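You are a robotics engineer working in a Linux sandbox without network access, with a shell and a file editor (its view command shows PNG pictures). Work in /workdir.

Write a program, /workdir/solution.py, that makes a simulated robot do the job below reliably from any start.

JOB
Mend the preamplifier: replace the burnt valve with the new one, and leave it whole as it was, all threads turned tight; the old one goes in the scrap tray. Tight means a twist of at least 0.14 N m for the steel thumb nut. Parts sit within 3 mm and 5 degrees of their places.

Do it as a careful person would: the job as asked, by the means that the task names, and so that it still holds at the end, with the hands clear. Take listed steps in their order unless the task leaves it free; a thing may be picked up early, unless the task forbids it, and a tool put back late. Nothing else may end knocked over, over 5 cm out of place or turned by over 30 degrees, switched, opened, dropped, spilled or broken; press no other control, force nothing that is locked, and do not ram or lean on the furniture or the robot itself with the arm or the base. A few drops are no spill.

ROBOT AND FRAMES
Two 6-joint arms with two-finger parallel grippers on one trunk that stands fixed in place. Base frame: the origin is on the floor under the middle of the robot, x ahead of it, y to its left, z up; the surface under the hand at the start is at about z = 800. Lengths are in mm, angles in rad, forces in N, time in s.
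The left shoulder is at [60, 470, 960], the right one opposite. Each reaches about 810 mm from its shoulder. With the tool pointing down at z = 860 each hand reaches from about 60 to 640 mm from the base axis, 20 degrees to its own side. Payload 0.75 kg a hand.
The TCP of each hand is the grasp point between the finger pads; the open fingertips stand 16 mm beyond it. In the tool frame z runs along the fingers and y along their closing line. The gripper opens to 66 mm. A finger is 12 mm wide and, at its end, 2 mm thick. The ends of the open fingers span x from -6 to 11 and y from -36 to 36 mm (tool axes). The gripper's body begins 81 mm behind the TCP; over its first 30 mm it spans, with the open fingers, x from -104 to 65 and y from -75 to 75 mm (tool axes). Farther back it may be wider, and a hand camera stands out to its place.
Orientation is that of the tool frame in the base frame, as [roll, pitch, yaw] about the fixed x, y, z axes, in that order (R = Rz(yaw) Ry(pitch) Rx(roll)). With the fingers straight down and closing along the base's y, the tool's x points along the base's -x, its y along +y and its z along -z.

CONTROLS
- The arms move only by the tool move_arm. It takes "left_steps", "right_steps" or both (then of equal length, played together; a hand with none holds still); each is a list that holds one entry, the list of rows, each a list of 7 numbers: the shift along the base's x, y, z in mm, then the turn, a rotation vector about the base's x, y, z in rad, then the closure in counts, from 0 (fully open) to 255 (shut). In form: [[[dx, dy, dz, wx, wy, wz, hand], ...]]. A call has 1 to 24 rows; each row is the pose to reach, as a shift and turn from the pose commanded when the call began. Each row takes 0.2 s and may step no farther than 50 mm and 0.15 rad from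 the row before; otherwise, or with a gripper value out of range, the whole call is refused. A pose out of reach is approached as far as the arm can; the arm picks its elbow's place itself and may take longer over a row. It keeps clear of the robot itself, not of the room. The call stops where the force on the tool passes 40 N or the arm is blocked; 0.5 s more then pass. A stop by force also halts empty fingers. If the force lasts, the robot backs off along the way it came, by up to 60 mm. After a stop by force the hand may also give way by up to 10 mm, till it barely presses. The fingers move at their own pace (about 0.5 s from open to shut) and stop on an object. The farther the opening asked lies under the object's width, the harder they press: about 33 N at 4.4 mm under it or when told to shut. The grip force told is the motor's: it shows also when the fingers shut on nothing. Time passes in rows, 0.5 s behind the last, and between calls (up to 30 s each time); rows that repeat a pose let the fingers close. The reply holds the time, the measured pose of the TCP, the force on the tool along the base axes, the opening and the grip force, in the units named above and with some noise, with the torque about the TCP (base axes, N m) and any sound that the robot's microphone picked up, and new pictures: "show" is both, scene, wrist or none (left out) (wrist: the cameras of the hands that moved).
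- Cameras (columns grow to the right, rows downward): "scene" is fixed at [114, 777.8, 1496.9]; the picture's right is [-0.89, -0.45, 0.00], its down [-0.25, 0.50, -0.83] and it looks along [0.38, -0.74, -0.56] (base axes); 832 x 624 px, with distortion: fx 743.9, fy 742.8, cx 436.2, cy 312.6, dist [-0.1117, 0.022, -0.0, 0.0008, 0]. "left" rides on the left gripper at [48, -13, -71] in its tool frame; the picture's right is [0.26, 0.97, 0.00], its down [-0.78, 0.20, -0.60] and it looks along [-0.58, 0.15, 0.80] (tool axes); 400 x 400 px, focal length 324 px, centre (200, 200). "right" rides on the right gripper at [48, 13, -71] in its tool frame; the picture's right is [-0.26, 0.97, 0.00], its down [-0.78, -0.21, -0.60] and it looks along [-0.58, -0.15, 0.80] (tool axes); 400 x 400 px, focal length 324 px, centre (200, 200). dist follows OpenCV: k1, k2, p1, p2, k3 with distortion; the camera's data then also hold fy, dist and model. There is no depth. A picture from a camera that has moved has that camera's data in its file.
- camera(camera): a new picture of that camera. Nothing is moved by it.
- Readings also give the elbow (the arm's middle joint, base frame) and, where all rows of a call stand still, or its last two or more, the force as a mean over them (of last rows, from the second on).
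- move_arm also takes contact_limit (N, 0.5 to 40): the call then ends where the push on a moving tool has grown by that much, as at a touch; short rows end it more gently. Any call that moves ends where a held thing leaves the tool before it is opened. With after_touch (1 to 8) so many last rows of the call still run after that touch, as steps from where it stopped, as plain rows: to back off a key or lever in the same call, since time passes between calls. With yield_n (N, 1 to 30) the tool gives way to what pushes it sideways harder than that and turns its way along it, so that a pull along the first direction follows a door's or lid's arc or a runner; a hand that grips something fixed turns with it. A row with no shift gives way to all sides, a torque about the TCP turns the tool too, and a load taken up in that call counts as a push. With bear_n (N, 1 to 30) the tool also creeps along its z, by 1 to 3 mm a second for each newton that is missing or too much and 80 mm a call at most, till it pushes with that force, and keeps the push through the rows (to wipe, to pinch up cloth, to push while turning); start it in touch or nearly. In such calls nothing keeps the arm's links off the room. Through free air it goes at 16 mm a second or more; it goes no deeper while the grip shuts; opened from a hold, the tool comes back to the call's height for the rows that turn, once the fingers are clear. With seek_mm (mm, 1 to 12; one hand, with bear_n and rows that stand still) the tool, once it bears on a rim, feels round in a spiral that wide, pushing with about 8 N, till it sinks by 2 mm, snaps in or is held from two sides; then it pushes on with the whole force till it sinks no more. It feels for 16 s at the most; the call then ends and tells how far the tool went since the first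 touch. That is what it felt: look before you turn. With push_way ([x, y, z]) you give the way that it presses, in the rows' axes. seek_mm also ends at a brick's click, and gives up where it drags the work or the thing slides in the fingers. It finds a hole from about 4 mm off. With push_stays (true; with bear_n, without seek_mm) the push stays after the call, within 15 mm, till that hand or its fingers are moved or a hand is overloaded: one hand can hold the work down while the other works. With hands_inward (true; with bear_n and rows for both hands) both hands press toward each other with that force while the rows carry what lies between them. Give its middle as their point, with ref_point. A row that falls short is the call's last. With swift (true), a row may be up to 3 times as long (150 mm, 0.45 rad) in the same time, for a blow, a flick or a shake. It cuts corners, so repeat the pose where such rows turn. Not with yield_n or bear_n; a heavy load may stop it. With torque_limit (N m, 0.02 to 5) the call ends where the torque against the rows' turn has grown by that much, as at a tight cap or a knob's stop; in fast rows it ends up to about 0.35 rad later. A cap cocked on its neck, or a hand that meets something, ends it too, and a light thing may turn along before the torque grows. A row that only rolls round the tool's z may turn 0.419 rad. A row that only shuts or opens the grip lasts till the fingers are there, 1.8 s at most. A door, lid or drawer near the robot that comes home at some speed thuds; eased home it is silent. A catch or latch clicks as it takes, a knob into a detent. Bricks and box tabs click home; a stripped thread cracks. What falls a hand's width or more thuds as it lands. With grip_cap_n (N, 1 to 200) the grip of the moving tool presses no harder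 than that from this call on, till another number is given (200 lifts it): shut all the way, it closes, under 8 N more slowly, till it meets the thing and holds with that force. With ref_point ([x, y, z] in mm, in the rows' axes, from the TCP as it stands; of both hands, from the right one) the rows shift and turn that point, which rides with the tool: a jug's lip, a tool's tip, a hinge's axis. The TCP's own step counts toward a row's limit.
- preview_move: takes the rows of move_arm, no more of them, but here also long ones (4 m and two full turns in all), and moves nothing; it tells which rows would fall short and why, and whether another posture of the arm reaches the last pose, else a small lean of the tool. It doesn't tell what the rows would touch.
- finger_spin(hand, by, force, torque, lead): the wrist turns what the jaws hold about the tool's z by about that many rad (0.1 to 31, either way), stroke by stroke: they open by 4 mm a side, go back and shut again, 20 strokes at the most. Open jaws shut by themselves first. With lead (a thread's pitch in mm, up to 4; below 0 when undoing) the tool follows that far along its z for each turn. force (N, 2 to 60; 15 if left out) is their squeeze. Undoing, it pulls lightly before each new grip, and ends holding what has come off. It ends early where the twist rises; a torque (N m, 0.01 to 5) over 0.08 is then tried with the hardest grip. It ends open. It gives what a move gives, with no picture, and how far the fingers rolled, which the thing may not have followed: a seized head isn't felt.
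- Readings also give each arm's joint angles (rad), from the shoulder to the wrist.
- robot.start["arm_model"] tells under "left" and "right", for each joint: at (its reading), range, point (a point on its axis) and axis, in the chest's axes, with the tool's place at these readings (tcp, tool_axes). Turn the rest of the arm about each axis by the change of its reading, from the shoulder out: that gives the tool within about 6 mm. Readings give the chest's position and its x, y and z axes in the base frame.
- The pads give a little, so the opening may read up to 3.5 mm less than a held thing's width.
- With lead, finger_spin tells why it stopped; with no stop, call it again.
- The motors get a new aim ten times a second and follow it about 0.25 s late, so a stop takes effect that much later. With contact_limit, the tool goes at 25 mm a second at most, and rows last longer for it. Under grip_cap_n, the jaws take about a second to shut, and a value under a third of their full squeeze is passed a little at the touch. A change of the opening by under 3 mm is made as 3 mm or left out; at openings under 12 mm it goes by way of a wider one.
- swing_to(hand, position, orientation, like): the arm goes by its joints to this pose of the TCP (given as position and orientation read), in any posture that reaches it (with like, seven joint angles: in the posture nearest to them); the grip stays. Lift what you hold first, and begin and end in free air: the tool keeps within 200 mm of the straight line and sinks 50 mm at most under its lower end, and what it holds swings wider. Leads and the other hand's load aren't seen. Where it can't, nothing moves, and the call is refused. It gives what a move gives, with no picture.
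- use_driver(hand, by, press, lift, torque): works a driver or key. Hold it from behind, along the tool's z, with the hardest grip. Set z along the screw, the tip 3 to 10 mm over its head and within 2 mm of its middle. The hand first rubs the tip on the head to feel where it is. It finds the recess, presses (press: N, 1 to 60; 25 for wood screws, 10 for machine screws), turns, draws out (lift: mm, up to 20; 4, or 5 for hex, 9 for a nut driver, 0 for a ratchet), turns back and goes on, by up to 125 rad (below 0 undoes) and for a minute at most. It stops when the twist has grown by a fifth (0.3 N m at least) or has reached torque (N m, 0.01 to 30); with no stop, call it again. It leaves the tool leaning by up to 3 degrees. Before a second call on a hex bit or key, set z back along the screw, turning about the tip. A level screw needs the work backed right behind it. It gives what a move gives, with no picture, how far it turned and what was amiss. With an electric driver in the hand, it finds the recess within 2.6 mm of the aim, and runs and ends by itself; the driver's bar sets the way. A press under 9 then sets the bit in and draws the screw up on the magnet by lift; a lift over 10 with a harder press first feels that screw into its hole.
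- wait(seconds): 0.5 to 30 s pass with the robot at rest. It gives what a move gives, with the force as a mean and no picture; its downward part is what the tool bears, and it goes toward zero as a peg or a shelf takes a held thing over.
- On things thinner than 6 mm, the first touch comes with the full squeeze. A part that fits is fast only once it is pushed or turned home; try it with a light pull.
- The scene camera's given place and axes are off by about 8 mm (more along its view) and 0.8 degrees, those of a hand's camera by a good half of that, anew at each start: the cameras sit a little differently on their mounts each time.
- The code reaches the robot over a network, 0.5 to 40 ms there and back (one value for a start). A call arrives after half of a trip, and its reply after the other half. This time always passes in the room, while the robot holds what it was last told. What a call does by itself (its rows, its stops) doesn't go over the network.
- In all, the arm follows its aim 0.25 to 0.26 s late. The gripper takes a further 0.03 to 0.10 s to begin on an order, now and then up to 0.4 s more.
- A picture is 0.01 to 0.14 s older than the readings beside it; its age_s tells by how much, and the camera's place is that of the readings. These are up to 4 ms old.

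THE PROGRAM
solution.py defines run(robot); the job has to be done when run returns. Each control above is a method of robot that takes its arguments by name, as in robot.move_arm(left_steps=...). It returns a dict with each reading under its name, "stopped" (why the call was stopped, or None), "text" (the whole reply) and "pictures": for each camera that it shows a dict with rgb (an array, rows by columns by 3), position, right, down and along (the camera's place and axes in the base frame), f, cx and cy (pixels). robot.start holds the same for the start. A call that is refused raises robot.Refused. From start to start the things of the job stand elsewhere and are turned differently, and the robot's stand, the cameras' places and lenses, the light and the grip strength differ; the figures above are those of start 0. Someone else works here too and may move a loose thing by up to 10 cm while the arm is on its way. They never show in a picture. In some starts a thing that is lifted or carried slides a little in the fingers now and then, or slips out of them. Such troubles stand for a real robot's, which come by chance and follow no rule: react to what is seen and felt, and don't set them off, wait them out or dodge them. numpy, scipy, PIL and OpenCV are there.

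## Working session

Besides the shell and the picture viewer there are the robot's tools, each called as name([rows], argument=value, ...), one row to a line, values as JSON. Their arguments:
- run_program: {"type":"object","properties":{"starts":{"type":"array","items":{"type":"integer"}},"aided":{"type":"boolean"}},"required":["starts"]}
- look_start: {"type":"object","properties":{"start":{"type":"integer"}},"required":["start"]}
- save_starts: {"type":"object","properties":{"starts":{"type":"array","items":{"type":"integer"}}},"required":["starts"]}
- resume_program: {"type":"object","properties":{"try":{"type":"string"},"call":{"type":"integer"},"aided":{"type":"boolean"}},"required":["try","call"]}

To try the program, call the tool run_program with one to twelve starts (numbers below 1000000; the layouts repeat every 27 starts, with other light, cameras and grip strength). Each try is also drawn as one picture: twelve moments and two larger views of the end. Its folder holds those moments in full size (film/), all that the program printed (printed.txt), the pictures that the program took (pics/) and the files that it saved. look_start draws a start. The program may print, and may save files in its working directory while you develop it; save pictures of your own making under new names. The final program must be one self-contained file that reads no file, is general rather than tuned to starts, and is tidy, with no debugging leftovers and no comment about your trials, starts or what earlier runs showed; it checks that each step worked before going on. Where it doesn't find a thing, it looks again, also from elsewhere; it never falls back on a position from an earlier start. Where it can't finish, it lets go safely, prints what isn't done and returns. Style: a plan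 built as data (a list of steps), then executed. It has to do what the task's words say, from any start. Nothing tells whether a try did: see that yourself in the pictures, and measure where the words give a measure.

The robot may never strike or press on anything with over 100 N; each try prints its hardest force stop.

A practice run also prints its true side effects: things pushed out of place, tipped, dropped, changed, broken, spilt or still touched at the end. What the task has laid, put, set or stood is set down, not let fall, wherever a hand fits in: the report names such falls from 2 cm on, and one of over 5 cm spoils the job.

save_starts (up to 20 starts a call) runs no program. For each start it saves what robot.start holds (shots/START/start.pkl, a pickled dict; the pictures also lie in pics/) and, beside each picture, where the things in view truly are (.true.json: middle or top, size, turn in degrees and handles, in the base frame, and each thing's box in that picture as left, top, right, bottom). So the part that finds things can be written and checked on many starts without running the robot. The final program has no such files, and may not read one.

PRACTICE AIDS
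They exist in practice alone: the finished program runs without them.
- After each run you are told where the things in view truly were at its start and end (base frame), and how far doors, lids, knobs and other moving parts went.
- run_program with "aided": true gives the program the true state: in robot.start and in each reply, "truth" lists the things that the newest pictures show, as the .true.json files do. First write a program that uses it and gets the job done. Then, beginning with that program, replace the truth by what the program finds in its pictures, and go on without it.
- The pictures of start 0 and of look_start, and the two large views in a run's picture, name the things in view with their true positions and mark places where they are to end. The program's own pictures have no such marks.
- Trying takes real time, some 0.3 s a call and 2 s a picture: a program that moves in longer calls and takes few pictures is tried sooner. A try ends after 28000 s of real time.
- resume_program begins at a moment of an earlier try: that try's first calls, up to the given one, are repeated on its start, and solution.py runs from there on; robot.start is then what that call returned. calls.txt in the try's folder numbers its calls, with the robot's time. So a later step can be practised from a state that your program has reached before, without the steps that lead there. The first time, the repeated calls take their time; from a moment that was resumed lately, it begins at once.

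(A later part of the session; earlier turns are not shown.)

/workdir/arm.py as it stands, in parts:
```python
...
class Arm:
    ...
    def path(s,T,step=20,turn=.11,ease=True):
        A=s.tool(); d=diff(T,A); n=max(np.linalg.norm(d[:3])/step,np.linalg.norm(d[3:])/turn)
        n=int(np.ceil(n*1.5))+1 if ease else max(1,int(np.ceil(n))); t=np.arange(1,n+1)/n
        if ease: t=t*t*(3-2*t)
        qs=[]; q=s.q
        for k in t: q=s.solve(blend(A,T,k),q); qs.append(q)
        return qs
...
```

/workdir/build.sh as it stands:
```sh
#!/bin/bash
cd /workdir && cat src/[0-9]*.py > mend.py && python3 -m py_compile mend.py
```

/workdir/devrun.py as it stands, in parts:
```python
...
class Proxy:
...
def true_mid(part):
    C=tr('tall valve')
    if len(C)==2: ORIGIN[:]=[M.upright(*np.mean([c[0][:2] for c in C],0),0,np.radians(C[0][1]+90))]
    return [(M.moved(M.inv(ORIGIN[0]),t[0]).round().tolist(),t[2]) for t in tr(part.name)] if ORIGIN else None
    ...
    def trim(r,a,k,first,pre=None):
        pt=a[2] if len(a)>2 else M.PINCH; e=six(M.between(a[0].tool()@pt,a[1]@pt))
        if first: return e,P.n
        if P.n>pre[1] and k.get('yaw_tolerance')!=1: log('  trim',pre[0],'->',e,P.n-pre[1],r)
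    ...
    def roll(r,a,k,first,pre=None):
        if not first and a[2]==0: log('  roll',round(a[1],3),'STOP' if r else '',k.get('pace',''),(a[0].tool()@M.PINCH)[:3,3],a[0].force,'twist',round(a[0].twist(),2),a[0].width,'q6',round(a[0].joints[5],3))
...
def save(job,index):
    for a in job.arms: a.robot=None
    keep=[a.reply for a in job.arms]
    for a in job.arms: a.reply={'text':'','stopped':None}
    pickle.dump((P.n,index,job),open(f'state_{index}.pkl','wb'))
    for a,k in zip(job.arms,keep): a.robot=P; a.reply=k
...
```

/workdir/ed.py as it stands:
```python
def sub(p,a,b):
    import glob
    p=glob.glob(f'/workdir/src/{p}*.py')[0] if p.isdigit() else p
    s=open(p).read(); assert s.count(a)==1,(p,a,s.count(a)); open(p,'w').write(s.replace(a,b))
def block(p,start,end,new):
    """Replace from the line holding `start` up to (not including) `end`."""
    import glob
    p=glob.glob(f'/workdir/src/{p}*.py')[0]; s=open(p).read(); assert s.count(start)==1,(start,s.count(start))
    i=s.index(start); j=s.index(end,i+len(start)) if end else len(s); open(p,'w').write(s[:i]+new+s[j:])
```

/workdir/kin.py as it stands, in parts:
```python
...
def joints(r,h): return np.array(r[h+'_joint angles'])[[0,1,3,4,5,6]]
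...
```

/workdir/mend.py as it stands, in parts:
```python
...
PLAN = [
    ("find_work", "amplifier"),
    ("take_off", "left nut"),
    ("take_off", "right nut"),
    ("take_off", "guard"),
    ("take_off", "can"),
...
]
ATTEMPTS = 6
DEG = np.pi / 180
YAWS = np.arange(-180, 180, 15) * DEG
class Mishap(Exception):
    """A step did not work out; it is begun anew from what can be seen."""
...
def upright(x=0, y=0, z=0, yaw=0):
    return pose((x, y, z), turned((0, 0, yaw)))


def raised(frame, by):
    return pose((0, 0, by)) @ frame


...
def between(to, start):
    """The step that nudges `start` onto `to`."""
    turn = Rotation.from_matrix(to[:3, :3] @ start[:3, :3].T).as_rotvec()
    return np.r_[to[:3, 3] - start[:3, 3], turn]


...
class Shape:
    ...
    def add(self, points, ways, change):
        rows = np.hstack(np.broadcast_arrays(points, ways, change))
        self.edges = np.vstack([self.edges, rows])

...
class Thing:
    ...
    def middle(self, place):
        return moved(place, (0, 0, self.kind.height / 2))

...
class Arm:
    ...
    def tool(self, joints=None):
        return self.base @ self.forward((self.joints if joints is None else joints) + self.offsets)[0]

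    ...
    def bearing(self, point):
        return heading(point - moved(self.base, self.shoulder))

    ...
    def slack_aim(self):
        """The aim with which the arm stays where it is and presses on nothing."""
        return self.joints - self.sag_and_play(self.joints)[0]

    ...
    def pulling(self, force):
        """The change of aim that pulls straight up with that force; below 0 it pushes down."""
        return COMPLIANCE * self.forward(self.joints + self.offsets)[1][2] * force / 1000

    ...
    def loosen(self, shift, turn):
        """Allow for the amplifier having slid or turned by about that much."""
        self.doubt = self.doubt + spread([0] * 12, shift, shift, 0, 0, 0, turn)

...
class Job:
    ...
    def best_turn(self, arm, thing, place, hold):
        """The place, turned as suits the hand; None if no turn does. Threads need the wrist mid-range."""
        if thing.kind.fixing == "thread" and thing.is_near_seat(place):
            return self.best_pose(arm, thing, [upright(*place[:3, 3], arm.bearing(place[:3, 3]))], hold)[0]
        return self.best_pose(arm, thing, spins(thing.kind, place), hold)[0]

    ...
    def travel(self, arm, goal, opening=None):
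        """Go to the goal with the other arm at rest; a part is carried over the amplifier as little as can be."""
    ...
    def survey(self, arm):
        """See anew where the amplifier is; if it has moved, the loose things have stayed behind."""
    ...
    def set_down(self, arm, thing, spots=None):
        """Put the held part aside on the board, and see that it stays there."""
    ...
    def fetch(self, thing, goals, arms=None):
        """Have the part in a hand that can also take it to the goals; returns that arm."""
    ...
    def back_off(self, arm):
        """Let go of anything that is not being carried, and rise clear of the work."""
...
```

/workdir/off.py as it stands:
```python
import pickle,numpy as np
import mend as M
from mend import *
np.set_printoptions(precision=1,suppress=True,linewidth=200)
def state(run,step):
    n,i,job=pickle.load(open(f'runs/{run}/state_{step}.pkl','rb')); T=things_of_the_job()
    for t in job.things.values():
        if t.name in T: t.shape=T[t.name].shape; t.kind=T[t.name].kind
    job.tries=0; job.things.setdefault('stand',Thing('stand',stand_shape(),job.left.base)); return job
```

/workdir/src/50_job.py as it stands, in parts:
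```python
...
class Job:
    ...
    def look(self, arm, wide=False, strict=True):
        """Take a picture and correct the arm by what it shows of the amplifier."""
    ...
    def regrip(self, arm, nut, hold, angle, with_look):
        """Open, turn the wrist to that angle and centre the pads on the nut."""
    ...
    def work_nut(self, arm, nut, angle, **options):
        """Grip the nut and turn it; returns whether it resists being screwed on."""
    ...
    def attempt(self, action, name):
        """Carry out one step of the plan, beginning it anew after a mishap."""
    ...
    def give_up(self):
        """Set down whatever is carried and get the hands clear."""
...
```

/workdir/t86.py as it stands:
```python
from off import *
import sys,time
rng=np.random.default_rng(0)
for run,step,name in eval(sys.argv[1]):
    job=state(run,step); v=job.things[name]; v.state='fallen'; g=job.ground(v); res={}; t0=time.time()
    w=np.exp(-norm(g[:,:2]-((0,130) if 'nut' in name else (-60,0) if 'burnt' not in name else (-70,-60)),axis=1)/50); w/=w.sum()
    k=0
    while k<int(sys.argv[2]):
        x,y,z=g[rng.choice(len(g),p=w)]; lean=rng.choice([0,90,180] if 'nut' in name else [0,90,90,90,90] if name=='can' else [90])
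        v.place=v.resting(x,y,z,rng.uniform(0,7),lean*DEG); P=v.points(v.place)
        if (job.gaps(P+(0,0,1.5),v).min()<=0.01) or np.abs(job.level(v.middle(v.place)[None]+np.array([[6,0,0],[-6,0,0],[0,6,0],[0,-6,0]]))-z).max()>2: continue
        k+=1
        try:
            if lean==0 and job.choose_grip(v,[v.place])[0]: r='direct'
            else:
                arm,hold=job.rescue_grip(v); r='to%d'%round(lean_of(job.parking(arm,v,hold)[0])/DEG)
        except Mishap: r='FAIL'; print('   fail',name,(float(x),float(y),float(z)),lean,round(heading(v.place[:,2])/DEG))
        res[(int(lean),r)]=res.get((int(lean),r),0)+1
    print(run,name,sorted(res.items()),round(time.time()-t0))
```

```bash
cd /workdir; cat fuzz.py; cat rep.py; cat fin.py
```

```text
import numpy as np, mend as M, devrun as D
def make(names,seed,rows_from=((2,26),(2,20))):
    def script(job):
        rng=np.random.default_rng(seed); job.step=0; dead=set()
        for name in names:
            if name in dead: continue
            part=job.things[name]; D.log('TRIAL',name); n0=D.P.n; out=rng.random()<.5; rows=None
            try:
                arm=job.fetch(part,[part.seat]); seat=job.best_turn(arm,part,part.seat,arm.hold); hover=M.raised(seat,part.kind.draw+10)@M.inv(arm.hold)
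                drop=[int(rng.integers(*rows_from[out])),255*max(0,1-(arm.width+12)/66)]; rows=drop[0]
                if not out: D.P.drop=drop
                job.travel(arm,hover)
                if out: D.P.drop=drop
                job.set_down(arm,part)
            except M.Mishap: pass
            if D.P.drop or part.state=='loose': D.P.drop=None; print(name,'no drop'); continue
            job.back_off(job.busy[0]); job.survey(job.busy[0]); at=part.middle(part.place).round(); true=D.true_mid(part)
            ok=job.attempt('take_off',name); msg=f"{name} {'out' if out else 'in'} {rows} lost at {at} true {true} {'OK' if ok else 'FAILED'} {D.P.n-n0}"; print(msg); D.log('RESULT',msg)
            if not ok: dead.add(name); job.back_off(job.busy[0]); part.state='lost'
    return script
import sys,glob,pickle,re,numpy as np
from mend import *
for d in sorted(sum([glob.glob(f'runs/{r}*') for r in sys.argv[1:]],[])):
    L=open(d+'/trace.txt').read().split('\n'); out=[]; step=-1; S={}
    for l in L:
        w=l.split()
        if len(w)<3: continue
        if w[2]=='STEP': step=int(w[3]); S[step]=dict(n=int(w[0]),touch=0,mis=0,pull=0,low=1)
        elif step>=0:
            s=S[step]; s['end']=int(w[0])
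            if w[2]=='touch': s['touch']+=1
            if w[2]=='MISHAP': s['mis']+=1
            if w[2]=='pull': s['pull']=max(s['pull'],abs(float(w[3])))
            if w[2]=='sight' and int(w[5])>200: s['low']=min(s['low'],float(w[4]))
    B={}
    for k in list(range(1,12))+[99]:
        try: B[k]=inv(pickle.load(open(f'{d}/state_{k}.pkl','rb'))[2].left.base)
        except Exception: pass
    ks=sorted(B)
    print(d[5:]); print('  calls',[S[k].get('end',0)-S[k]['n'] for k in S]); print('  touch',[S[k]['touch'] for k in S if k>=5],'pull',[S[k]['pull'] for k in S if 3<=k<=7],'low',min(S[k]['low'] for k in S),'rise',[l.split()[3] for l in L if ' rise ' in l],'cov',[l.split()[3] for l in L if ' covered ' in l])
    print('  drift',[tuple((B[b][:2,3]-B[a][:2,3]).round().astype(int).tolist()) for a,b in zip(ks,ks[1:])])
    for l in L:
        if 'MISHAP' in l: print('   ',l[:130])
import sys
from PIL import Image
im=Image.open(f'runs/{sys.argv[1]}/film.png'); w,h=im.size; im=im.crop((0,h*3//5,w,h)); im.thumbnail((1000,1000)); im.save('v/a.png')
```

```bash
cd /workdir; grep -h RESULT runs/*/trace.txt | cut -c12-170 | grep nut | head -70
```

```text
RESULT left nut out None lost at [-59. 190. 823.] true [([41.0, 201.0, 822.0], 0), ([-53.0, 317.0, 822.0], 0)] OK 40
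RESULT right nut out 12 lost at [  0. 121. 979.] true [([-58.0, 183.0, 822.0], 0), ([1.0, 71.0, 949.0], 23)] FAILED 54
RESULT left nut out 12 lost at [ -2. 152. 965.] true [([3.0, 148.0, 822.0], 0), ([1.0, 71.0, 949.0], 23)] OK 53
RESULT left nut out 9 lost at [ -0. 150. 970.] true [([3.0, 148.0, 822.0], 0), ([1.0, 71.0, 949.0], 23)] OK 53
RESULT left nut out 18 lost at [-47. 176. 928.] true [([-31.0, 168.0, 822.0], 0), ([1.0, 71.0, 949.0], 23)] OK 48
RESULT left nut out 15 lost at [-21. 162. 945.] true [([-7.0, 153.0, 822.0], 0), ([1.0, 71.0, 949.0], 23)] OK 51
RESULT left nut in 24 lost at [ -4. 139. 980.] true [([25.0, 132.0, 822.0], 180), ([1.0, 71.0, 949.0], 23)] FAILED 37
```

```bash
cd /workdir; time python3 t86.py "[('059_start58',4,'left nut'),('059_start58',2,'left nut')]" 60
```

```text
   fail left nut (-22.5, 132.21171387628655, 815.0) 90 33
   fail left nut (-35.0, 132.21171387628655, 815.0) 90 -3
   fail left nut (17.5, 132.21171387628655, 815.0) 180 177
   fail left nut (60.0, 54.71171387628655, 859.4) 180 27
   fail left nut (117.5, 52.21171387628655, 815.0) 90 -49
   fail left nut (-30.0, 224.71171387628655, 815.0) 90 127
059_start58 left nut [((0, 'direct'), 19), ((90, 'FAIL'), 4), ((90, 'to0'), 2), ((90, 'to8'), 10), ((90, 'to90'), 4), ((180, 'FAIL'), 2), ((180, 'to180'), 4), ((180, 'to90'), 15)] 110
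   fail left nut (117.5, 134.71171387628655, 815.0) 0 0
   fail left nut (45.0, 69.71171387628655, 859.4) 0 0
   fail left nut (120.0, 124.71171387628655, 815.0) 0 0
   fail left nut (-2.5, 134.71171387628655, 815.0) 90 7
   fail left nut (55.0, 82.21171387628655, 859.4) 180 -34
059_start58 left nut [((0, 'FAIL'), 3), ((0, 'direct'), 22), ((90, 'FAIL'), 1), ((90, 'to8'), 7), ((90, 'to90'), 8), ((180, 'FAIL'), 1), ((180, 'to90'), 18)] 104
real	3m34.821s
user	3m33.425s
sys	0m0.092s
```

```bash
cd /workdir; cp -r src src_059; cat ed.py; python3 - <<'E'
from ed import *
block('50','    def regrip(self','    def work_nut(self','''    def regrip(self, arm, nut, hold, angle, with_look):
        """Open, turn the wrist to that angle and centre the pads on the nut."""
        stopped = arm.roll(angle - arm.sign * arm.joints[5], NUT.opening, arm.slack_aim() + arm.pulling(2))
        if stopped:
            raise Mishap(stopped)
        if with_look:
            arm.loosen(0.7, 0.2 * DEG)
            self.look(arm, strict=False)
        square = upright(*nut.place[:3, 3], arm.bearing(nut.place[:3, 3])) @ inv(hold)
        goal = square @ PINCH @ upright(yaw=-angle) @ inv(PINCH)
        for tolerance in (1.2, 1.6, 1.8):
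            arm.trim(goal, tolerance=tolerance, yaw_tolerance=1, tries=4)
            if norm(between(goal @ PINCH, arm.tool() @ PINCH)[:3]) < 3.4:
                return
        raise Mishap(f"the fingers do not get round the {nut.name}")

''')
block('50','def run(robot):',None,'''def execute(job, steps):
    """Work through the steps; returns those that are left undone."""
    steps, detours = list(steps), dict(DETOURS)
    while steps:
        if job.attempt(*steps[0]):
            steps.pop(0)
        elif steps[0] in detours and job.things[steps[0][1]].state in ("lost", "fallen"):
            steps = detours.pop(steps[0]) + steps
        else:
            job.give_up()
            break
    return steps


def run(robot):
    undone = execute(Job(robot), PLAN)
    if undone:
        print("Not done:", ", ".join(f"{action} {name}" for action, name in undone))
    else:
        print("The preamplifier is mended.")
''')
E
tail -30 src/50_job.py
```

```text
def sub(p,a,b):
    import glob
    p=glob.glob(f'/workdir/src/{p}*.py')[0] if p.isdigit() else p
    s=open(p).read(); assert s.count(a)==1,(p,a,s.count(a)); open(p,'w').write(s.replace(a,b))
def block(p,start,end,new):
    """Replace from the line holding `start` up to (not including) `end`."""
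    import glob
    p=glob.glob(f'/workdir/src/{p}*.py')[0]; s=open(p).read(); assert s.count(start)==1,(start,s.count(start))
    i=s.index(start); j=s.index(end,i+len(start)) if end else len(s); open(p,'w').write(s[:i]+new+s[j:])
        for arm in self.busy:
            try:
                self.back_off(arm)
                if arm.held:
                    self.set_down(arm, arm.held)
                self.rest(arm)
            except Mishap as mishap:
                print(f"Could not tidy up: {mishap}")


def execute(job, steps):
    """Work through the steps; returns those that are left undone."""
    steps, detours = list(steps), dict(DETOURS)
    while steps:
        if job.attempt(*steps[0]):
            steps.pop(0)
        elif steps[0] in detours and job.things[steps[0][1]].state in ("lost", "fallen"):
            steps = detours.pop(steps[0]) + steps
        else:
            job.give_up()
            break
    return steps


def run(robot):
    undone = execute(Job(robot), PLAN)
    if undone:
        print("Not done:", ", ".join(f"{action} {name}" for action, name in undone))
    else:
        print("The preamplifier is mended.")
```

```bash
cd /workdir; python3 - <<'E'
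from ed import *
sub('10','''ATTEMPTS = 6
''','''# A nut that has fallen where it cannot be seen or reached is fetched with the guard off.
DETOURS = {
    ("take_off", "left nut"): [("take_off", "right nut"), ("take_off", "guard")],
    ("take_off", "right nut"): [("take_off", "guard")],
    ("put_on", "left nut"): [("take_off", "guard"), ("take_off", "left nut"), ("put_on", "guard")],
    ("put_on", "right nut"): [("take_off", "left nut"), ("take_off", "guard"), ("take_off", "right nut"),
                              ("put_on", "guard"), ("put_on", "left nut")],
}
ATTEMPTS = 6
''')
E
cat > fuzz2.py <<'E'
import numpy as np, mend as M, devrun as D
def make(first,names,after=(),rows_from=((2,30),(0,20)),salt=0):
    def script(job):
        seed=int(abs(D.P.start['left_position'][0]*1000+D.P.start['right_position'][1]*77))+salt
        rng=np.random.default_rng(seed); job.step=0; dead=set()
        for i,step in enumerate(first):
            D.log('STEP',i,*step)
            if M.execute(job,[step]): return print('SETUP FAILED')
        for k,name in enumerate(names):
            if name in dead: continue
            D.save(job,100+k)
            part=job.things[name]; D.log('TRIAL',100+k,name); n0=D.P.n; out=rng.random()<.5; rows=None; job.tries=0
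            try:
                arm=job.fetch(part,[part.seat]); seat=job.best_turn(arm,part,part.seat,arm.hold); hover=M.raised(seat,part.kind.draw+10)@M.inv(arm.hold)
                drop=[int(rng.integers(*rows_from[out])),255*max(0,1-(arm.width+12)/66)]; rows=drop[0]
                if not out: D.P.drop=drop
                job.travel(arm,hover)
                if out: D.P.drop=drop
                job.set_down(arm,part)
            except M.Mishap: pass
            if D.P.drop or part.state=='loose':
                D.P.drop=None; D.log('RESULT',name,'no drop'); M.execute(job,[('take_off',name)]); continue
            job.back_off(job.busy[0]); job.survey(job.busy[0]); at=part.middle(part.place).round(); true=D.true_mid(part); n0=D.P.n
            D.save(job,200+k); D.log('LOST',200+k,name)
            ok=not M.execute(job,[('take_off',name)]); msg=f"{name} {'out' if out else 'in'} {rows} lost at {at} true {true} {'OK' if ok else 'FAILED'} {D.P.n-n0} -> {D.true_mid(part)}"; print(msg); D.log('RESULT',msg)
            if not ok: dead.add(name); part.state='lost'
            if M.execute(job,list(after)): return print('AFTER FAILED')
    return script
E
./build.sh; cat > solution.py <<'E'
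import sys; sys.path.insert(0,'/workdir')
def run(robot):
    import devrun,fuzz2,mend
    devrun.run(robot,attempts=3,script=fuzz2.make(mend.PLAN[:3],['left nut','right nut']*3,[('put_on','guard')]))
E
```

```text
(no output)
```

run_program(starts=[100,101,102,103,104,105,106,107], aided=true)

```text
start 100: the program ran to its end; ended at 1003 s after 557 calls; force stops 0; side effects: none; picture: runs/060_start100/film.png
truly, at the start (base frame, mm): valve guard middle [390.0, 165.0, 933.0], turned -90.0 degrees; tall valve middle [390.0, 215.0, 898.0], turned -90.0 degrees; tall valve middle [390.0, 115.0, 898.0], turned -90.0 degrees; new valve middle [310.0, -45.0, 846.0], turned 90.0 degrees; screening can middle [390.0, 165.0, 891.0], turned -90.0 degrees; steel thumb nut middle [390.0, 255.0, 949.0], turned -90.0 degrees; burnt valve middle [390.0, 165.0, 889.0], turned -90.0 degrees; scrap tray top [440.0, -55.0, 819.0], turned 90.0 degrees; preamplifier chassis middle [414.0, 165.0, 884.0], turned -90.0 degrees; repair board middle [380.0, 195.0, 813.0], turned -90.0 degrees; scrap tray middle [440.0, -55.0, 828.0], turned 90.0 degrees; preamplifier leaflet middle [630.0, 330.0, 933.0], turned -90.0 degrees
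truly, at the end (base frame, mm): valve guard middle [390.0, 164.0, 933.0], turned -89.0 degrees; tall valve middle [389.0, 214.0, 898.0], turned -90.0 degrees; tall valve middle [390.0, 114.0, 898.0], turned -90.0 degrees; new valve middle [310.0, -45.0, 846.0], turned 90.0 degrees; screening can middle [390.0, 164.0, 891.0], turned -90.0 degrees; steel thumb nut middle [326.0, 478.0, 822.0], turned 160.0 degrees; loan card middle [580.0, 600.0, 801.0], turned -180.0 degrees; repair board middle [380.0, 195.0, 813.0], turned -90.0 degrees; preamplifier chassis middle [414.0, 165.0, 884.0], turned -90.0 degrees; preamplifier leaflet middle [630.0, 330.0, 933.0], turned -90.0 degrees; map sheet middle [350.0, -530.0, 800.0], its own corners [[455.0, -381.0, 800.0], [245.0, -381.0, 800.0], [245.0, -678.0, 800.0], [455.0, -678.0, 800.0]], 100% lying open; ink pad middle [619.0, 730.0, 808.0], turned -90.0 degrees; rubber stamp middle [720.0, 610.0, 839.0], turned 90.0 degrees; box tag middle [600.0, -410.0, 800.0], turned -86.0 degrees
left nut out 14 lost at [ -6. 154. 961.] true [([-0.0, 149.0, 822.0], 0)] OK 32 -> [([-62.0, 182.0, 822.0], 0)]
right nut out 13 lost at [ -2. 144. 985.] true [([-62.0, 182.0, 822.0], 0), ([-2.0, 139.0, 822.0], 0)] OK 32 -> [([-62.0, 182.0, 822.0], 0), ([-62.0, 314.0, 822.0], 0)]
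left nut out 11 lost at [ -1. 149. 969.] true [([0.0, 148.0, 822.0], 0)] OK 31 -> [([-62.0, 182.0, 822.0], 0)]
right nut out 19 lost at [ -1. 149. 967.] true [([-62.0, 182.0, 822.0], 0), ([-26.0, 166.0, 822.0], 180)] OK 88 -> [([-62.0, 182.0, 822.0], 0), ([-64.0, 313.0, 822.0], 0)]
left nut out 8 lost at [ -2. 149. 973.] true [([-0.0, 151.0, 822.0], 0)] OK 32 -> [([-62.0, 183.0, 822.0], 0)]
right nut out 9 lost at [ -0.  69. 984.] true [([-62.0, 183.0, 822.0], 0), ([0.0, 5.0, 949.0], 0)] OK 68 -> [([-62.0, 183.0, 822.0], 0), ([-64.0, 314.0, 822.0], 0)]
DONE
calls 557 time 1003.4 real 1109

start 101: the program ran to its end; ended at 911 s after 520 calls; force stops 0; side effects: none; picture: runs/060_start101/film.png
truly, at the start (base frame, mm): valve guard middle [390.0, 65.0, 933.0], turned -90.0 degrees; tall valve middle [390.0, 115.0, 898.0], turned -90.0 degrees; tall valve middle [390.0, 15.0, 898.0], turned -90.0 degrees; new valve middle [310.0, -145.0, 846.0], turned 90.0 degrees; screening can middle [390.0, 65.0, 891.0], turned -90.0 degrees; steel thumb nut middle [390.0, 155.0, 949.0], turned -90.0 degrees; steel thumb nut middle [390.0, -25.0, 949.0], turned -90.0 degrees; scrap tray top [440.0, -155.0, 819.0], turned 90.0 degrees; preamplifier chassis middle [414.0, 65.0, 884.0], turned -90.0 degrees; scrap tray middle [440.0, -155.0, 828.0], turned 90.0 degrees; repair board middle [380.0, 95.0, 813.0], turned -90.0 degrees
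truly, at the end (base frame, mm): valve guard middle [390.0, 65.0, 933.0], turned -90.0 degrees; tall valve middle [390.0, 115.0, 898.0], turned -90.0 degrees; tall valve middle [390.0, 15.0, 898.0], turned -90.0 degrees; new valve middle [310.0, -145.0, 846.0], turned 90.0 degrees; screening can middle [390.0, 65.0, 891.0], turned -90.0 degrees; steel thumb nut middle [329.0, 250.0, 822.0], turned -51.0 degrees; steel thumb nut middle [331.0, 378.0, 822.0], turned 96.0 degrees; loan card middle [580.0, 500.0, 801.0], turned -180.0 degrees; repair board middle [380.0, 95.0, 813.0], turned -90.0 degrees; preamplifier chassis middle [415.0, 65.0, 884.0], turned -90.0 degrees; preamplifier leaflet middle [647.0, 223.0, 933.0], turned -89.0 degrees; ink pad middle [620.0, 630.0, 808.0], turned -90.0 degrees; map sheet middle [350.0, -630.0, 800.0], its own corners [[455.0, -481.0, 800.0], [245.0, -481.0, 800.0], [245.0, -778.0, 800.0], [455.0, -778.0, 800.0]], 100% lying open; rubber stamp middle [720.0, 510.0, 839.0], turned 90.0 degrees; scrap tray middle [440.0, -155.0, 828.0], turned 90.0 degrees
left nut in 15 lost at [-11. 154. 960.] true [([-20.0, 161.0, 822.0], 0), ([-93.0, -108.0, 822.0], 0)] OK 29 -> [([-60.0, 183.0, 822.0], 0), ([-93.0, -108.0, 822.0], 0)]
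right nut in 15 lost at [ -83. -113.  987.] true [([-60.0, 183.0, 822.0], 0), ([-86.0, -109.0, 822.0], 0)] OK 36 -> [([-60.0, 183.0, 822.0], 0), ([-59.0, 316.0, 822.0], 0)]
left nut in 10 lost at [-47. 177. 928.] true [([-54.0, 181.0, 822.0], 0), ([-59.0, 316.0, 822.0], 0)] OK 31 -> [([-60.0, 184.0, 822.0], 0), ([-59.0, 316.0, 822.0], 0)]
right nut in 14 lost at [ -3. 152. 988.] true [([-60.0, 184.0, 822.0], 0), ([-4.0, 151.0, 822.0], 0)] OK 32 -> [([-60.0, 184.0, 822.0], 0), ([-59.0, 314.0, 822.0], 0)]
left nut out 6 lost at [ -2. 150. 980.] true [([-2.0, 207.0, 822.0], 180), ([-59.0, 314.0, 822.0], 0)] OK 86 -> [([-61.0, 185.0, 822.0], 0), ([-59.0, 314.0, 822.0], 0)]
right nut in 13 lost at [ -3. 151. 983.] true [([-61.0, 185.0, 822.0], 0), ([-1.0, 149.0, 822.0], 0)] OK 31 -> [([-61.0, 185.0, 822.0], 0), ([-59.0, 313.0, 822.0], 0)]
DONE
calls 520 time 911.4 real 1045

start 102: the program ran to its end; ended at 802 s after 479 calls; force stops 0; side effects: none; picture: runs/060_start102/film.png
truly, at the start (base frame, mm): valve guard middle [490.0, 165.0, 933.0], turned -90.0 degrees; tall valve middle [490.0, 215.0, 898.0], turned -90.0 degrees; tall valve middle [490.0, 115.0, 898.0], turned -90.0 degrees; new valve middle [410.0, -45.0, 846.0], turned 90.0 degrees; screening can middle [490.0, 165.0, 891.0], turned -90.0 degrees; steel thumb nut middle [490.0, 255.0, 949.0], turned -90.0 degrees; steel thumb nut middle [490.0, 75.0, 949.0], turned -90.0 degrees; scrap tray top [496.0, -86.0, 819.0], turned -97.0 degrees; preamplifier chassis middle [514.0, 165.0, 884.0], turned -90.0 degrees; repair board middle [480.0, 195.0, 813.0], turned -90.0 degrees; map sheet middle [450.0, -530.0, 800.0], its own corners [[555.0, -381.0, 800.0], [345.0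, -381.0, 800.0], [345.0, -678.0, 800.0], [555.0, -678.0, 800.0]], 100% lying open; scrap tray middle [496.0, -86.0, 828.0], turned -97.0 degrees
truly, at the end (base frame, mm): valve guard middle [490.0, 165.0, 933.0], turned -90.0 degrees; tall valve middle [489.0, 214.0, 898.0], turned -90.0 degrees; tall valve middle [490.0, 114.0, 898.0], turned -90.0 degrees; new valve middle [410.0, -45.0, 846.0], turned 90.0 degrees; screening can middle [489.0, 164.0, 891.0], turned -90.0 degrees; steel thumb nut middle [429.0, 349.0, 822.0], turned -14.0 degrees; steel thumb nut middle [427.0, 479.0, 822.0], turned -41.0 degrees; scrap tray top [496.0, -86.0, 819.0], turned -97.0 degrees; loan card middle [680.0, 600.0, 801.0], turned -180.0 degrees; repair board middle [480.0, 195.0, 813.0], turned -90.0 degrees; preamplifier chassis middle [514.0, 164.0, 884.0], turned -90.0 degrees; preamplifier leaflet middle [739.0, 286.0, 933.0], turned -90.0 degrees; map sheet middle [450.0, -530.0, 800.0], its own corners [[555.0, -381.0, 800.0], [345.0, -381.0, 800.0], [345.0, -678.0, 800.0], [555.0, -678.0, 800.0]], 100% lying open; ink pad middle [720.0, 730.0, 808.0], turned -90.0 degrees; rubber stamp middle [820.0, 610.0, 839.0], turned 90.0 degrees
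left nut in 6 lost at [-59. 183. 905.] true [([-64.0, 186.0, 822.0], 0), ([-64.0, 316.0, 822.0], 0)] OK 29 -> [([-60.0, 184.0, 822.0], 0), ([-64.0, 316.0, 822.0], 0)]
right nut in None lost at [-61. 315. 823.] true [([-60.0, 184.0, 822.0], 0), ([-112.0, 346.0, 822.0], 0)] OK 30 -> [([-60.0, 184.0, 822.0], 0), ([-62.0, 316.0, 822.0], 0)]
left nut out 16 lost at [-20. 161. 948.] true [([-8.0, 156.0, 822.0], 0), ([-62.0, 316.0, 822.0], 0)] OK 38 -> [([-60.0, 182.0, 822.0], 0), ([-62.0, 316.0, 822.0], 0)]
right nut in 2 lost at [-47. 273. 877.] true [([-60.0, 182.0, 822.0], 0), ([-60.0, 311.0, 822.0], 0)] OK 26 -> [([-60.0, 182.0, 822.0], 0), ([-64.0, 315.0, 822.0], 0)]
left nut in 8 lost at [-55. 178. 909.] true [([-58.0, 182.0, 822.0], 0), ([-64.0, 315.0, 822.0], 0)] OK 32 -> [([-60.0, 185.0, 822.0], 0), ([-64.0, 315.0, 822.0], 0)]
right nut out 3 lost at [ -3. -78. 975.] true [([-60.0, 185.0, 822.0], 0), ([0.0, -90.0, 954.0], 0)] OK 29 -> [([-60.0, 185.0, 822.0], 0), ([-62.0, 315.0, 822.0], 0)]
DONE
calls 479 time 801.5 real 914

start 103: the program ran to its end; ended at 956 s after 547 calls; force stops 0; side effects: none; picture: runs/060_start103/film.png
truly, at the start (base frame, mm): valve guard middle [390.0, 165.0, 933.0], turned -90.0 degrees; tall valve middle [390.0, 215.0, 898.0], turned -90.0 degrees; tall valve middle [390.0, 115.0, 898.0], turned -90.0 degrees; new valve middle [310.0, -45.0, 846.0], turned 90.0 degrees; screening can middle [390.0, 165.0, 891.0], turned -90.0 degrees; steel thumb nut middle [390.0, 255.0, 949.0], turned -90.0 degrees; steel thumb nut middle [390.0, 75.0, 949.0], turned -90.0 degrees; burnt valve middle [390.0, 165.0, 889.0], turned -90.0 degrees; scrap tray top [415.0, -46.0, 819.0], turned -15.0 degrees;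 preamplifier chassis middle [414.0, 165.0, 884.0], turned -90.0 degrees; repair board middle [380.0, 195.0, 813.0], turned -90.0 degrees; map sheet middle [350.0, -530.0, 800.0], its own corners [[455.0, -381.0, 800.0], [245.0, -381.0, 800.0], [245.0, -678.0, 800.0], [455.0, -678.0, 800.0]], 100% lying open; scrap tray middle [415.0, -46.0, 828.0], turned -15.0 degrees; preamplifier leaflet middle [640.0, 319.0, 933.0], turned -90.0 degrees
truly, at the end (base frame, mm): valve guard middle [385.0, 168.0, 933.0], turned -91.0 degrees; tall valve middle [386.0, 218.0, 898.0], turned -91.0 degrees; tall valve middle [384.0, 118.0, 898.0], turned -91.0 degrees; new valve middle [310.0, -45.0, 846.0], turned 90.0 degrees; screening can middle [385.0, 168.0, 891.0], turned -91.0 degrees; steel thumb nut middle [329.0, 352.0, 822.0], turned -69.0 degrees; steel thumb nut middle [329.0, 485.0, 822.0], turned -53.0 degrees; scrap tray top [415.0, -46.0, 819.0], turned -15.0 degrees; loan card middle [580.0, 600.0, 801.0], turned -180.0 degrees; repair board middle [380.0, 195.0, 813.0], turned -90.0 degrees; preamplifier chassis middle [409.0, 168.0, 884.0], turned -91.0 degrees; preamplifier leaflet middle [640.0, 319.0, 933.0], turned -90.0 degrees; map sheet middle [350.0, -530.0, 800.0], its own corners [[455.0, -381.0, 800.0], [245.0, -381.0, 800.0], [245.0, -678.0, 800.0], [455.0, -678.0, 800.0]], 100% lying open; ink pad middle [620.0, 730.0, 808.0], turned -90.0 degrees; lease middle [350.0, 930.0, 800.0], its own corners [[455.0, 1079.0, 800.0], [245.0, 1079.0, 800.0], [245.0, 782.0, 800.0], [455.0, 782.0, 800.0]], 100% lying open
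left nut out 2 lost at [ -3.  96. 984.] true [([74.0, 252.0, 822.0], 0), ([-71.0, 316.0, 822.0], 0)] OK 47 -> [([-63.0, 186.0, 822.0], 0), ([-71.0, 316.0, 822.0], 0)]
right nut out 4 lost at [ -2. -60. 987.] true [([-63.0, 186.0, 822.0], 0), ([-125.0, -44.0, 822.0], 0)] OK 54 -> [([-63.0, 186.0, 822.0], 0), ([-62.0, 316.0, 822.0], 0)]
left nut in 23 lost at [ -1. 142. 981.] true [([-3.0, 152.0, 822.0], 0), ([-62.0, 316.0, 822.0], 0)] OK 32 -> [([-59.0, 184.0, 822.0], 0), ([-63.0, 316.0, 822.0], 0)]
right nut in 26 lost at [ -1. -77. 989.] true [([-59.0, 184.0, 822.0], 0), ([3.0, -30.0, 949.0], 0)] OK 33 -> [([-59.0, 184.0, 822.0], 0), ([-64.0, 315.0, 822.0], 0)]
left nut in 18 lost at [  1. 151. 968.] true [([-2.0, 153.0, 822.0], 0), ([-64.0, 315.0, 822.0], 0)] OK 31 -> [([-59.0, 183.0, 822.0], 0), ([-64.0, 315.0, 822.0], 0)]
right nut out 4 lost at [ -1. -57. 988.] true [([-59.0, 183.0, 822.0], 0), ([0.0, -74.0, 952.0], 90)] OK 58 -> [([-59.0, 183.0, 822.0], 0), ([-62.0, 316.0, 822.0], 0)]
DONE
calls 547 time 955.8 real 1077

start 104: the program ran to its end; ended at 924 s after 545 calls; force stops 0; side effects: none; picture: runs/060_start104/film.png
truly, at the start (base frame, mm): valve guard middle [440.0, 165.0, 933.0], turned -90.0 degrees; tall valve middle [440.0, 215.0, 898.0], turned -90.0 degrees; tall valve middle [440.0, 115.0, 898.0], turned -90.0 degrees; new valve middle [360.0, -45.0, 846.0], turned 90.0 degrees; screening can middle [440.0, 165.0, 891.0], turned -90.0 degrees; steel thumb nut middle [440.0, 255.0, 949.0], turned -90.0 degrees; steel thumb nut middle [440.0, 75.0, 949.0], turned -90.0 degrees; scrap tray top [437.0, -40.0, 819.0], turned -102.0 degrees; scrap tray middle [437.0, -40.0, 828.0], turned -102.0 degrees; preamplifier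 chassis middle [464.0, 165.0, 884.0], turned -90.0 degrees; repair board middle [430.0, 195.0, 813.0], turned -90.0 degrees; preamplifier leaflet middle [680.0, 330.0, 933.0], turned -90.0 degrees
truly, at the end (base frame, mm): valve guard middle [434.0, 169.0, 933.0], turned -92.0 degrees; tall valve middle [434.0, 219.0, 898.0], turned -91.0 degrees; tall valve middle [432.0, 119.0, 898.0], turned -91.0 degrees; new valve middle [360.0, -45.0, 846.0], turned 90.0 degrees; screening can middle [433.0, 169.0, 891.0], turned -91.0 degrees; steel thumb nut middle [378.0, 357.0, 822.0], turned 81.0 degrees; steel thumb nut middle [379.0, 485.0, 822.0], turned -86.0 degrees; scrap tray top [437.0, -40.0, 819.0], turned -102.0 degrees; loan card middle [630.0, 600.0, 801.0], turned -180.0 degrees; repair board middle [430.0, 195.0, 813.0], turned -90.0 degrees; preamplifier leaflet middle [680.0, 330.0, 933.0], turned -90.0 degrees; preamplifier chassis middle [458.0, 169.0, 884.0], turned -91.0 degrees; map sheet middle [400.0, -530.0, 800.0], its own corners [[505.0, -381.0, 800.0], [295.0, -381.0, 800.0], [295.0, -678.0, 800.0], [505.0, -678.0, 800.0]], 100% lying open; ink pad middle [670.0, 730.0, 808.0], turned -90.0 degrees; rubber stamp middle [770.0, 610.0, 839.0], turned 90.0 degrees
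truly, parts that move: label printer print key slides from 0 (shut) to 3 (open) mm: -0 at the start, -0 to -0 on the way, -0 at the end
left nut out 18 lost at [-41. 171. 934.] true [([-10.0, 143.0, 822.0], 180), ([-69.0, 316.0, 822.0], 0)] OK 95 -> [([-61.0, 186.0, 822.0], 0), ([-69.0, 316.0, 822.0], 0)]
right nut in 5 lost at [-32. 223. 915.] true [([-61.0, 186.0, 822.0], 0), ([-51.0, 270.0, 822.0], 0)] OK 28 -> [([-61.0, 186.0, 822.0], 0), ([-58.0, 314.0, 822.0], 0)]
left nut out 6 lost at [ -1. 149. 981.] true [([19.0, 233.0, 822.0], 0), ([-58.0, 314.0, 822.0], 0)] OK 31 -> [([-60.0, 187.0, 822.0], 0), ([-58.0, 314.0, 822.0], 0)]
right nut in 16 lost at [ -3. 137. 981.] true [([-60.0, 187.0, 822.0], 0), ([-3.0, 151.0, 822.0], 0)] OK 32 -> [([-60.0, 187.0, 822.0], 0), ([-59.0, 314.0, 822.0], 0)]
left nut in 23 lost at [ -2.  89. 980.] true [([-2.0, 116.0, 869.0], 0), ([-59.0, 314.0, 822.0], 0)] OK 35 -> [([-58.0, 187.0, 822.0], 0), ([-59.0, 314.0, 822.0], 0)]
right nut in 4 lost at [-32. 233. 906.] true [([-58.0, 187.0, 822.0], 0), ([-48.0, 280.0, 822.0], 0)] OK 30 -> [([-58.0, 187.0, 822.0], 0), ([-60.0, 315.0, 822.0], 0)]
DONE
calls 545 time 923.5 real 1039

start 105: the program ran to its end; ended at 870 s after 502 calls; force stops 0; side effects: none; picture: runs/060_start105/film.png
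truly, at the start (base frame, mm): valve guard middle [490.0, 215.0, 933.0], turned -90.0 degrees; tall valve middle [490.0, 265.0, 898.0], turned -90.0 degrees; tall valve middle [490.0, 165.0, 898.0], turned -90.0 degrees; new valve middle [410.0, 5.0, 846.0], turned 90.0 degrees; screening can middle [490.0, 215.0, 891.0], turned -90.0 degrees; steel thumb nut middle [490.0, 305.0, 949.0], turned -90.0 degrees; steel thumb nut middle [490.0, 125.0, 949.0], turned -90.0 degrees; scrap tray top [404.0, -85.0, 819.0], turned -28.0 degrees; preamplifier chassis middle [514.0, 215.0, 884.0], turned -90.0 degrees; repair board middle [480.0, 245.0, 813.0], turned -90.0 degrees; map sheet middle [450.0, -480.0, 800.0], its own corners [[555.0, -331.0, 800.0], [345.0, -331.0, 800.0], [345.0, -628.0, 800.0], [555.0, -628.0, 800.0]], 100% lying open
truly, at the end (base frame, mm): valve guard middle [488.0, 216.0, 933.0], turned -90.0 degrees; tall valve middle [488.0, 265.0, 898.0], turned -90.0 degrees; tall valve middle [488.0, 165.0, 898.0], turned -90.0 degrees; new valve middle [410.0, 5.0, 846.0], turned 90.0 degrees; screening can middle [488.0, 215.0, 891.0], turned -90.0 degrees; steel thumb nut middle [427.0, 529.0, 822.0], turned -176.0 degrees; scrap tray top [404.0, -85.0, 819.0], turned -28.0 degrees; loan card middle [680.0, 650.0, 801.0], turned -180.0 degrees; repair board middle [480.0, 245.0, 813.0], turned -90.0 degrees; preamplifier chassis middle [513.0, 215.0, 884.0], turned -90.0 degrees; preamplifier leaflet middle [743.0, 382.0, 933.0], turned -88.0 degrees; map sheet middle [450.0, -480.0, 800.0], its own corners [[555.0, -331.0, 800.0], [345.0, -331.0, 800.0], [345.0, -628.0, 800.0], [555.0, -628.0, 800.0]], 100% lying open; ink pad middle [720.0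, 780.0, 808.0], turned -90.0 degrees; rubber stamp middle [820.0, 660.0, 839.0], turned 90.0 degrees
left nut in 15 lost at [ -4. 151. 969.] true [([-10.0, 154.0, 822.0], 0), ([-62.0, 313.0, 822.0], 0)] OK 33 -> [([-61.0, 183.0, 822.0], 0), ([-62.0, 313.0, 822.0], 0)]
right nut out 19 lost at [ -1. 147. 971.] true [([-61.0, 183.0, 822.0], 0), ([0.0, 146.0, 822.0], 0)] OK 34 -> [([-61.0, 183.0, 822.0], 0), ([-59.0, 312.0, 822.0], 0)]
left nut out 9 lost at [  1. 149. 968.] true [([2.0, 148.0, 822.0], 0), ([-59.0, 312.0, 822.0], 0)] OK 36 -> [([-60.0, 183.0, 822.0], 0), ([-59.0, 312.0, 822.0], 0)]
right nut in 19 lost at [ -2.  80. 982.] true [([-60.0, 183.0, 822.0], 0), ([1.0, 114.0, 869.0], 0)] OK 52 -> [([-60.0, 183.0, 822.0], 0), ([-63.0, 312.0, 822.0], 0)]
left nut out None lost at [-60. 183. 823.] true [([-13.0, 258.0, 822.0], 0), ([-63.0, 312.0, 822.0], 0)] OK 32 -> [([-63.0, 184.0, 822.0], 0), ([-63.0, 312.0, 822.0], 0)]
right nut in 11 lost at [ -2. 149. 970.] true [([-63.0, 184.0, 822.0], 0), ([-3.0, 151.0, 822.0], 0)] OK 33 -> [([-63.0, 184.0, 822.0], 0), ([-61.0, 314.0, 822.0], 0)]
DONE
calls 502 time 870.1 real 1009

start 106: the program ran to its end; ended at 6351 s after 2535 calls; force stops 0; side effects: none; picture: runs/060_start106/film.png
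truly, at the start (base frame, mm): valve guard middle [390.0, 65.0, 933.0], turned -90.0 degrees; tall valve middle [390.0, 115.0, 898.0], turned -90.0 degrees; tall valve middle [390.0, 15.0, 898.0], turned -90.0 degrees; new valve middle [310.0, -145.0, 846.0], turned 90.0 degrees; screening can middle [390.0, 65.0, 891.0], turned -90.0 degrees; steel thumb nut middle [390.0, 155.0, 949.0], turned -90.0 degrees; steel thumb nut middle [390.0, -25.0, 949.0], turned -90.0 degrees; burnt valve middle [390.0, 65.0, 889.0], turned -90.0 degrees; scrap tray top [411.0, -117.0, 819.0], turned -180.0 degrees; preamplifier chassis middle [414.0, 65.0, 884.0], turned -90.0 degrees; scrap tray middle [411.0, -117.0, 828.0], turned -180.0 degrees; repair board middle [380.0, 95.0, 813.0], turned -90.0 degrees; preamplifier leaflet middle [645.0, 225.0, 933.0], turned -89.0 degrees
truly, at the end (base frame, mm): valve guard middle [390.0, 64.0, 933.0], turned -91.0 degrees; tall valve middle [391.0, 114.0, 898.0], turned -91.0 degrees; tall valve middle [389.0, 14.0, 898.0], turned -91.0 degrees; new valve middle [310.0, -145.0, 846.0], turned 90.0 degrees; screening can middle [390.0, 64.0, 891.0], turned -91.0 degrees; steel thumb nut middle [425.0, -98.0, 829.0], turned 140.0 degrees; burnt valve middle [390.0, 64.0, 889.0], turned -91.0 degrees; scrap tray top [410.0, -117.0, 819.0], turned -179.0 degrees; preamplifier chassis middle [414.0, 63.0, 884.0], turned -91.0 degrees; repair board middle [380.0, 95.0, 813.0], turned -90.0 degrees; scrap tray middle [410.0, -117.0, 828.0], turned -179.0 degrees; preamplifier leaflet middle [645.0, 225.0, 933.0], turned -89.0 degrees; map sheet middle [350.0, -630.0, 800.0], its own corners [[455.0, -481.0, 800.0], [245.0, -481.0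, 800.0], [245.0, -778.0, 800.0], [455.0, -778.0, 800.0]], 100% lying open; box tag middle [600.0, -510.0, 800.0], turned -86.0 degrees; booklet middle [600.0, -360.0, 803.0], turned -97.0 degrees
truly, parts that move: label printer print key slides from 0 (shut) to 3 (open) mm: -0 at the start, -0 to -0 on the way, -0 at the end; label printer z key slides from 0 (shut) to 3 (open) mm: -0 at the start, -0 to -0 on the way, -0 at the end; label printer r key slides from 0 (shut) to 3 (open) mm: -0 at the start, -0 to -0 on the way, -0 at the end
left nut out 3 lost at [ -3. 122. 979.] true [([-3.0, 209.0, 822.0], 180), ([-93.0, -110.0, 822.0], 0)] OK 84 -> [([-62.0, 181.0, 822.0], 0), ([-93.0, -110.0, 822.0], 0)]
take_off right nut: the right nut is nowhere to be seen
take_off right nut: the right nut is nowhere to be seen
take_off right nut: the right nut is nowhere to be seen
take_off right nut: the right nut is nowhere to be seen
take_off right nut: the right nut is nowhere to be seen
take_off right nut: the right nut is nowhere to be seen
right nut out 11 lost at [   0. -114.  982.] true [([-62.0, 181.0, 822.0], 0), ([38.0, -161.0, 829.0], 90)] FAILED 767 -> [([-62.0, 181.0, 822.0], 0), ([38.0, -161.0, 829.0], 90)]
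left nut in 20 lost at [-28. 163. 940.] true [([-36.0, 165.0, 822.0], 0), ([38.0, -161.0, 829.0], 90)] OK 36 -> [([-62.0, 181.0, 822.0], 0), ([38.0, -161.0, 829.0], 90)]
take_off left nut: the left nut is nowhere to be seen
take_off left nut: the left nut is nowhere to be seen
take_off left nut: the left nut is nowhere to be seen
take_off right nut: the right nut is nowhere to be seen
take_off right nut: the right nut is nowhere to be seen
take_off right nut: the right nut is nowhere to be seen
take_off right nut: the right nut is nowhere to be seen
take_off right nut: the right nut is nowhere to be seen
take_off right nut: the right nut is nowhere to be seen
left nut out 6 lost at [  2. 148. 986.] true [([-0.0, 247.0, 824.0], 47), ([38.0, -161.0, 829.0], 90)] FAILED 1296 -> [([4.0, 242.0, 822.0], 0), ([38.0, -161.0, 829.0], 90)]
put_on guard: the guard catches on the way down
DONE
calls 2535 time 6350.8 real 5772

start 107: the program ran to its end; ended at 3837 s after 1654 calls; force stops 0; side effects: guard nut on the floor; picture: runs/060_start107/film.png
truly, at the start (base frame, mm): valve guard middle [390.0, 65.0, 933.0], turned -90.0 degrees; tall valve middle [390.0, 115.0, 898.0], turned -90.0 degrees; tall valve middle [390.0, 15.0, 898.0], turned -90.0 degrees; new valve middle [310.0, -145.0, 846.0], turned 90.0 degrees; screening can middle [390.0, 65.0, 891.0], turned -90.0 degrees; steel thumb nut middle [390.0, 155.0, 949.0], turned -90.0 degrees; steel thumb nut middle [390.0, -25.0, 949.0], turned -90.0 degrees; burnt valve middle [390.0, 65.0, 889.0], turned -90.0 degrees; scrap tray top [339.0, -238.0, 819.0], turned -127.0 degrees; preamplifier chassis middle [414.0, 65.0, 884.0], turned -90.0 degrees; repair board middle [380.0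, 95.0, 813.0], turned -90.0 degrees; scrap tray middle [339.0, -238.0, 828.0], turned -127.0 degrees; preamplifier leaflet middle [639.0, 219.0, 933.0], turned -89.0 degrees
truly, at the end (base frame, mm): valve guard middle [388.0, 67.0, 933.0], turned -89.0 degrees; tall valve middle [388.0, 116.0, 898.0], turned -89.0 degrees; tall valve middle [389.0, 16.0, 898.0], turned -89.0 degrees; new valve middle [310.0, -145.0, 846.0], turned 90.0 degrees; screening can middle [389.0, 66.0, 891.0], turned -89.0 degrees; steel thumb nut middle [324.0, 250.0, 822.0], turned 45.0 degrees; burnt valve middle [389.0, 66.0, 889.0], turned -89.0 degrees; preamplifier chassis middle [413.0, 66.0, 884.0], turned -89.0 degrees; repair board middle [380.0, 95.0, 813.0], turned -90.0 degrees; preamplifier leaflet middle [639.0, 219.0, 933.0], turned -89.0 degrees; scrap tray middle [339.0, -238.0, 828.0], turned -127.0 degrees; map sheet middle [350.0, -630.0, 800.0], its own corners [[455.0, -481.0, 800.0], [245.0, -481.0, 800.0], [245.0, -778.0, 800.0], [455.0, -778.0, 800.0]], 100% lying open; box tag middle [600.0, -510.0, 800.0], turned -86.0 degrees
truly, parts that move: embossing press lever turns from 0 (shut) to 48 (open) degrees: -0 at the start, -0 to -0 on the way, -0 at the end
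left nut out 7 lost at [  1. 151. 982.] true [([0.0, 146.0, 822.0], 0), ([-93.0, -111.0, 822.0], 0)] OK 33 -> [([-59.0, 181.0, 822.0], 0), ([-93.0, -111.0, 822.0], 0)]
take_off right nut: stopped in row 4 (left hand): the held thing left the tool; the commanded pose is now the measured one
right nut out 5 lost at [   2. -112.  973.] true [([-59.0, 181.0, 822.0], 0), ([-56.0, -163.0, 822.0], 180)] OK 196 -> [([-59.0, 181.0, 822.0], 0), ([-62.0, 314.0, 822.0], 0)]
left nut out 9 lost at [  1. 151. 972.] true [([1.0, 152.0, 822.0], 0), ([-62.0, 314.0, 822.0], 0)] OK 29 -> [([-61.0, 182.0, 822.0], 0), ([-62.0, 314.0, 822.0], 0)]
right nut in 2 lost at [-47. 272. 876.] true [([-61.0, 182.0, 822.0], 0), ([-59.0, 304.0, 822.0], 0)] OK 27 -> [([-61.0, 182.0, 822.0], 0), ([-61.0, 314.0, 822.0], 0)]
left nut in 10 lost at [-45. 174. 922.] true [([-63.0, 190.0, 825.0], 90), ([-61.0, 314.0, 822.0], 0)] OK 58 -> [([-61.0, 185.0, 822.0], 0), ([-61.0, 314.0, 822.0], 0)]
take_off right nut: the right nut is nowhere to be seen
take_off right nut: the right nut is nowhere to be seen
take_off right nut: the right nut is nowhere to be seen
take_off right nut: the right nut is nowhere to be seen
take_off right nut: the right nut is nowhere to be seen
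take_off right nut: the right nut is nowhere to be seen
right nut out 1 lost at [ -2. -89. 981.] true [([-61.0, 185.0, 822.0], 0), ([-703.0, -440.0, 7.0], 180)] FAILED 939 -> [([-61.0, 185.0, 822.0], 0), ([-703.0, -440.0, 7.0], 180)]
put_on guard: the guard catches on the way down
put_on guard: the guard catches on the way down
DONE
calls 1654 time 3836.5 real 3570
```

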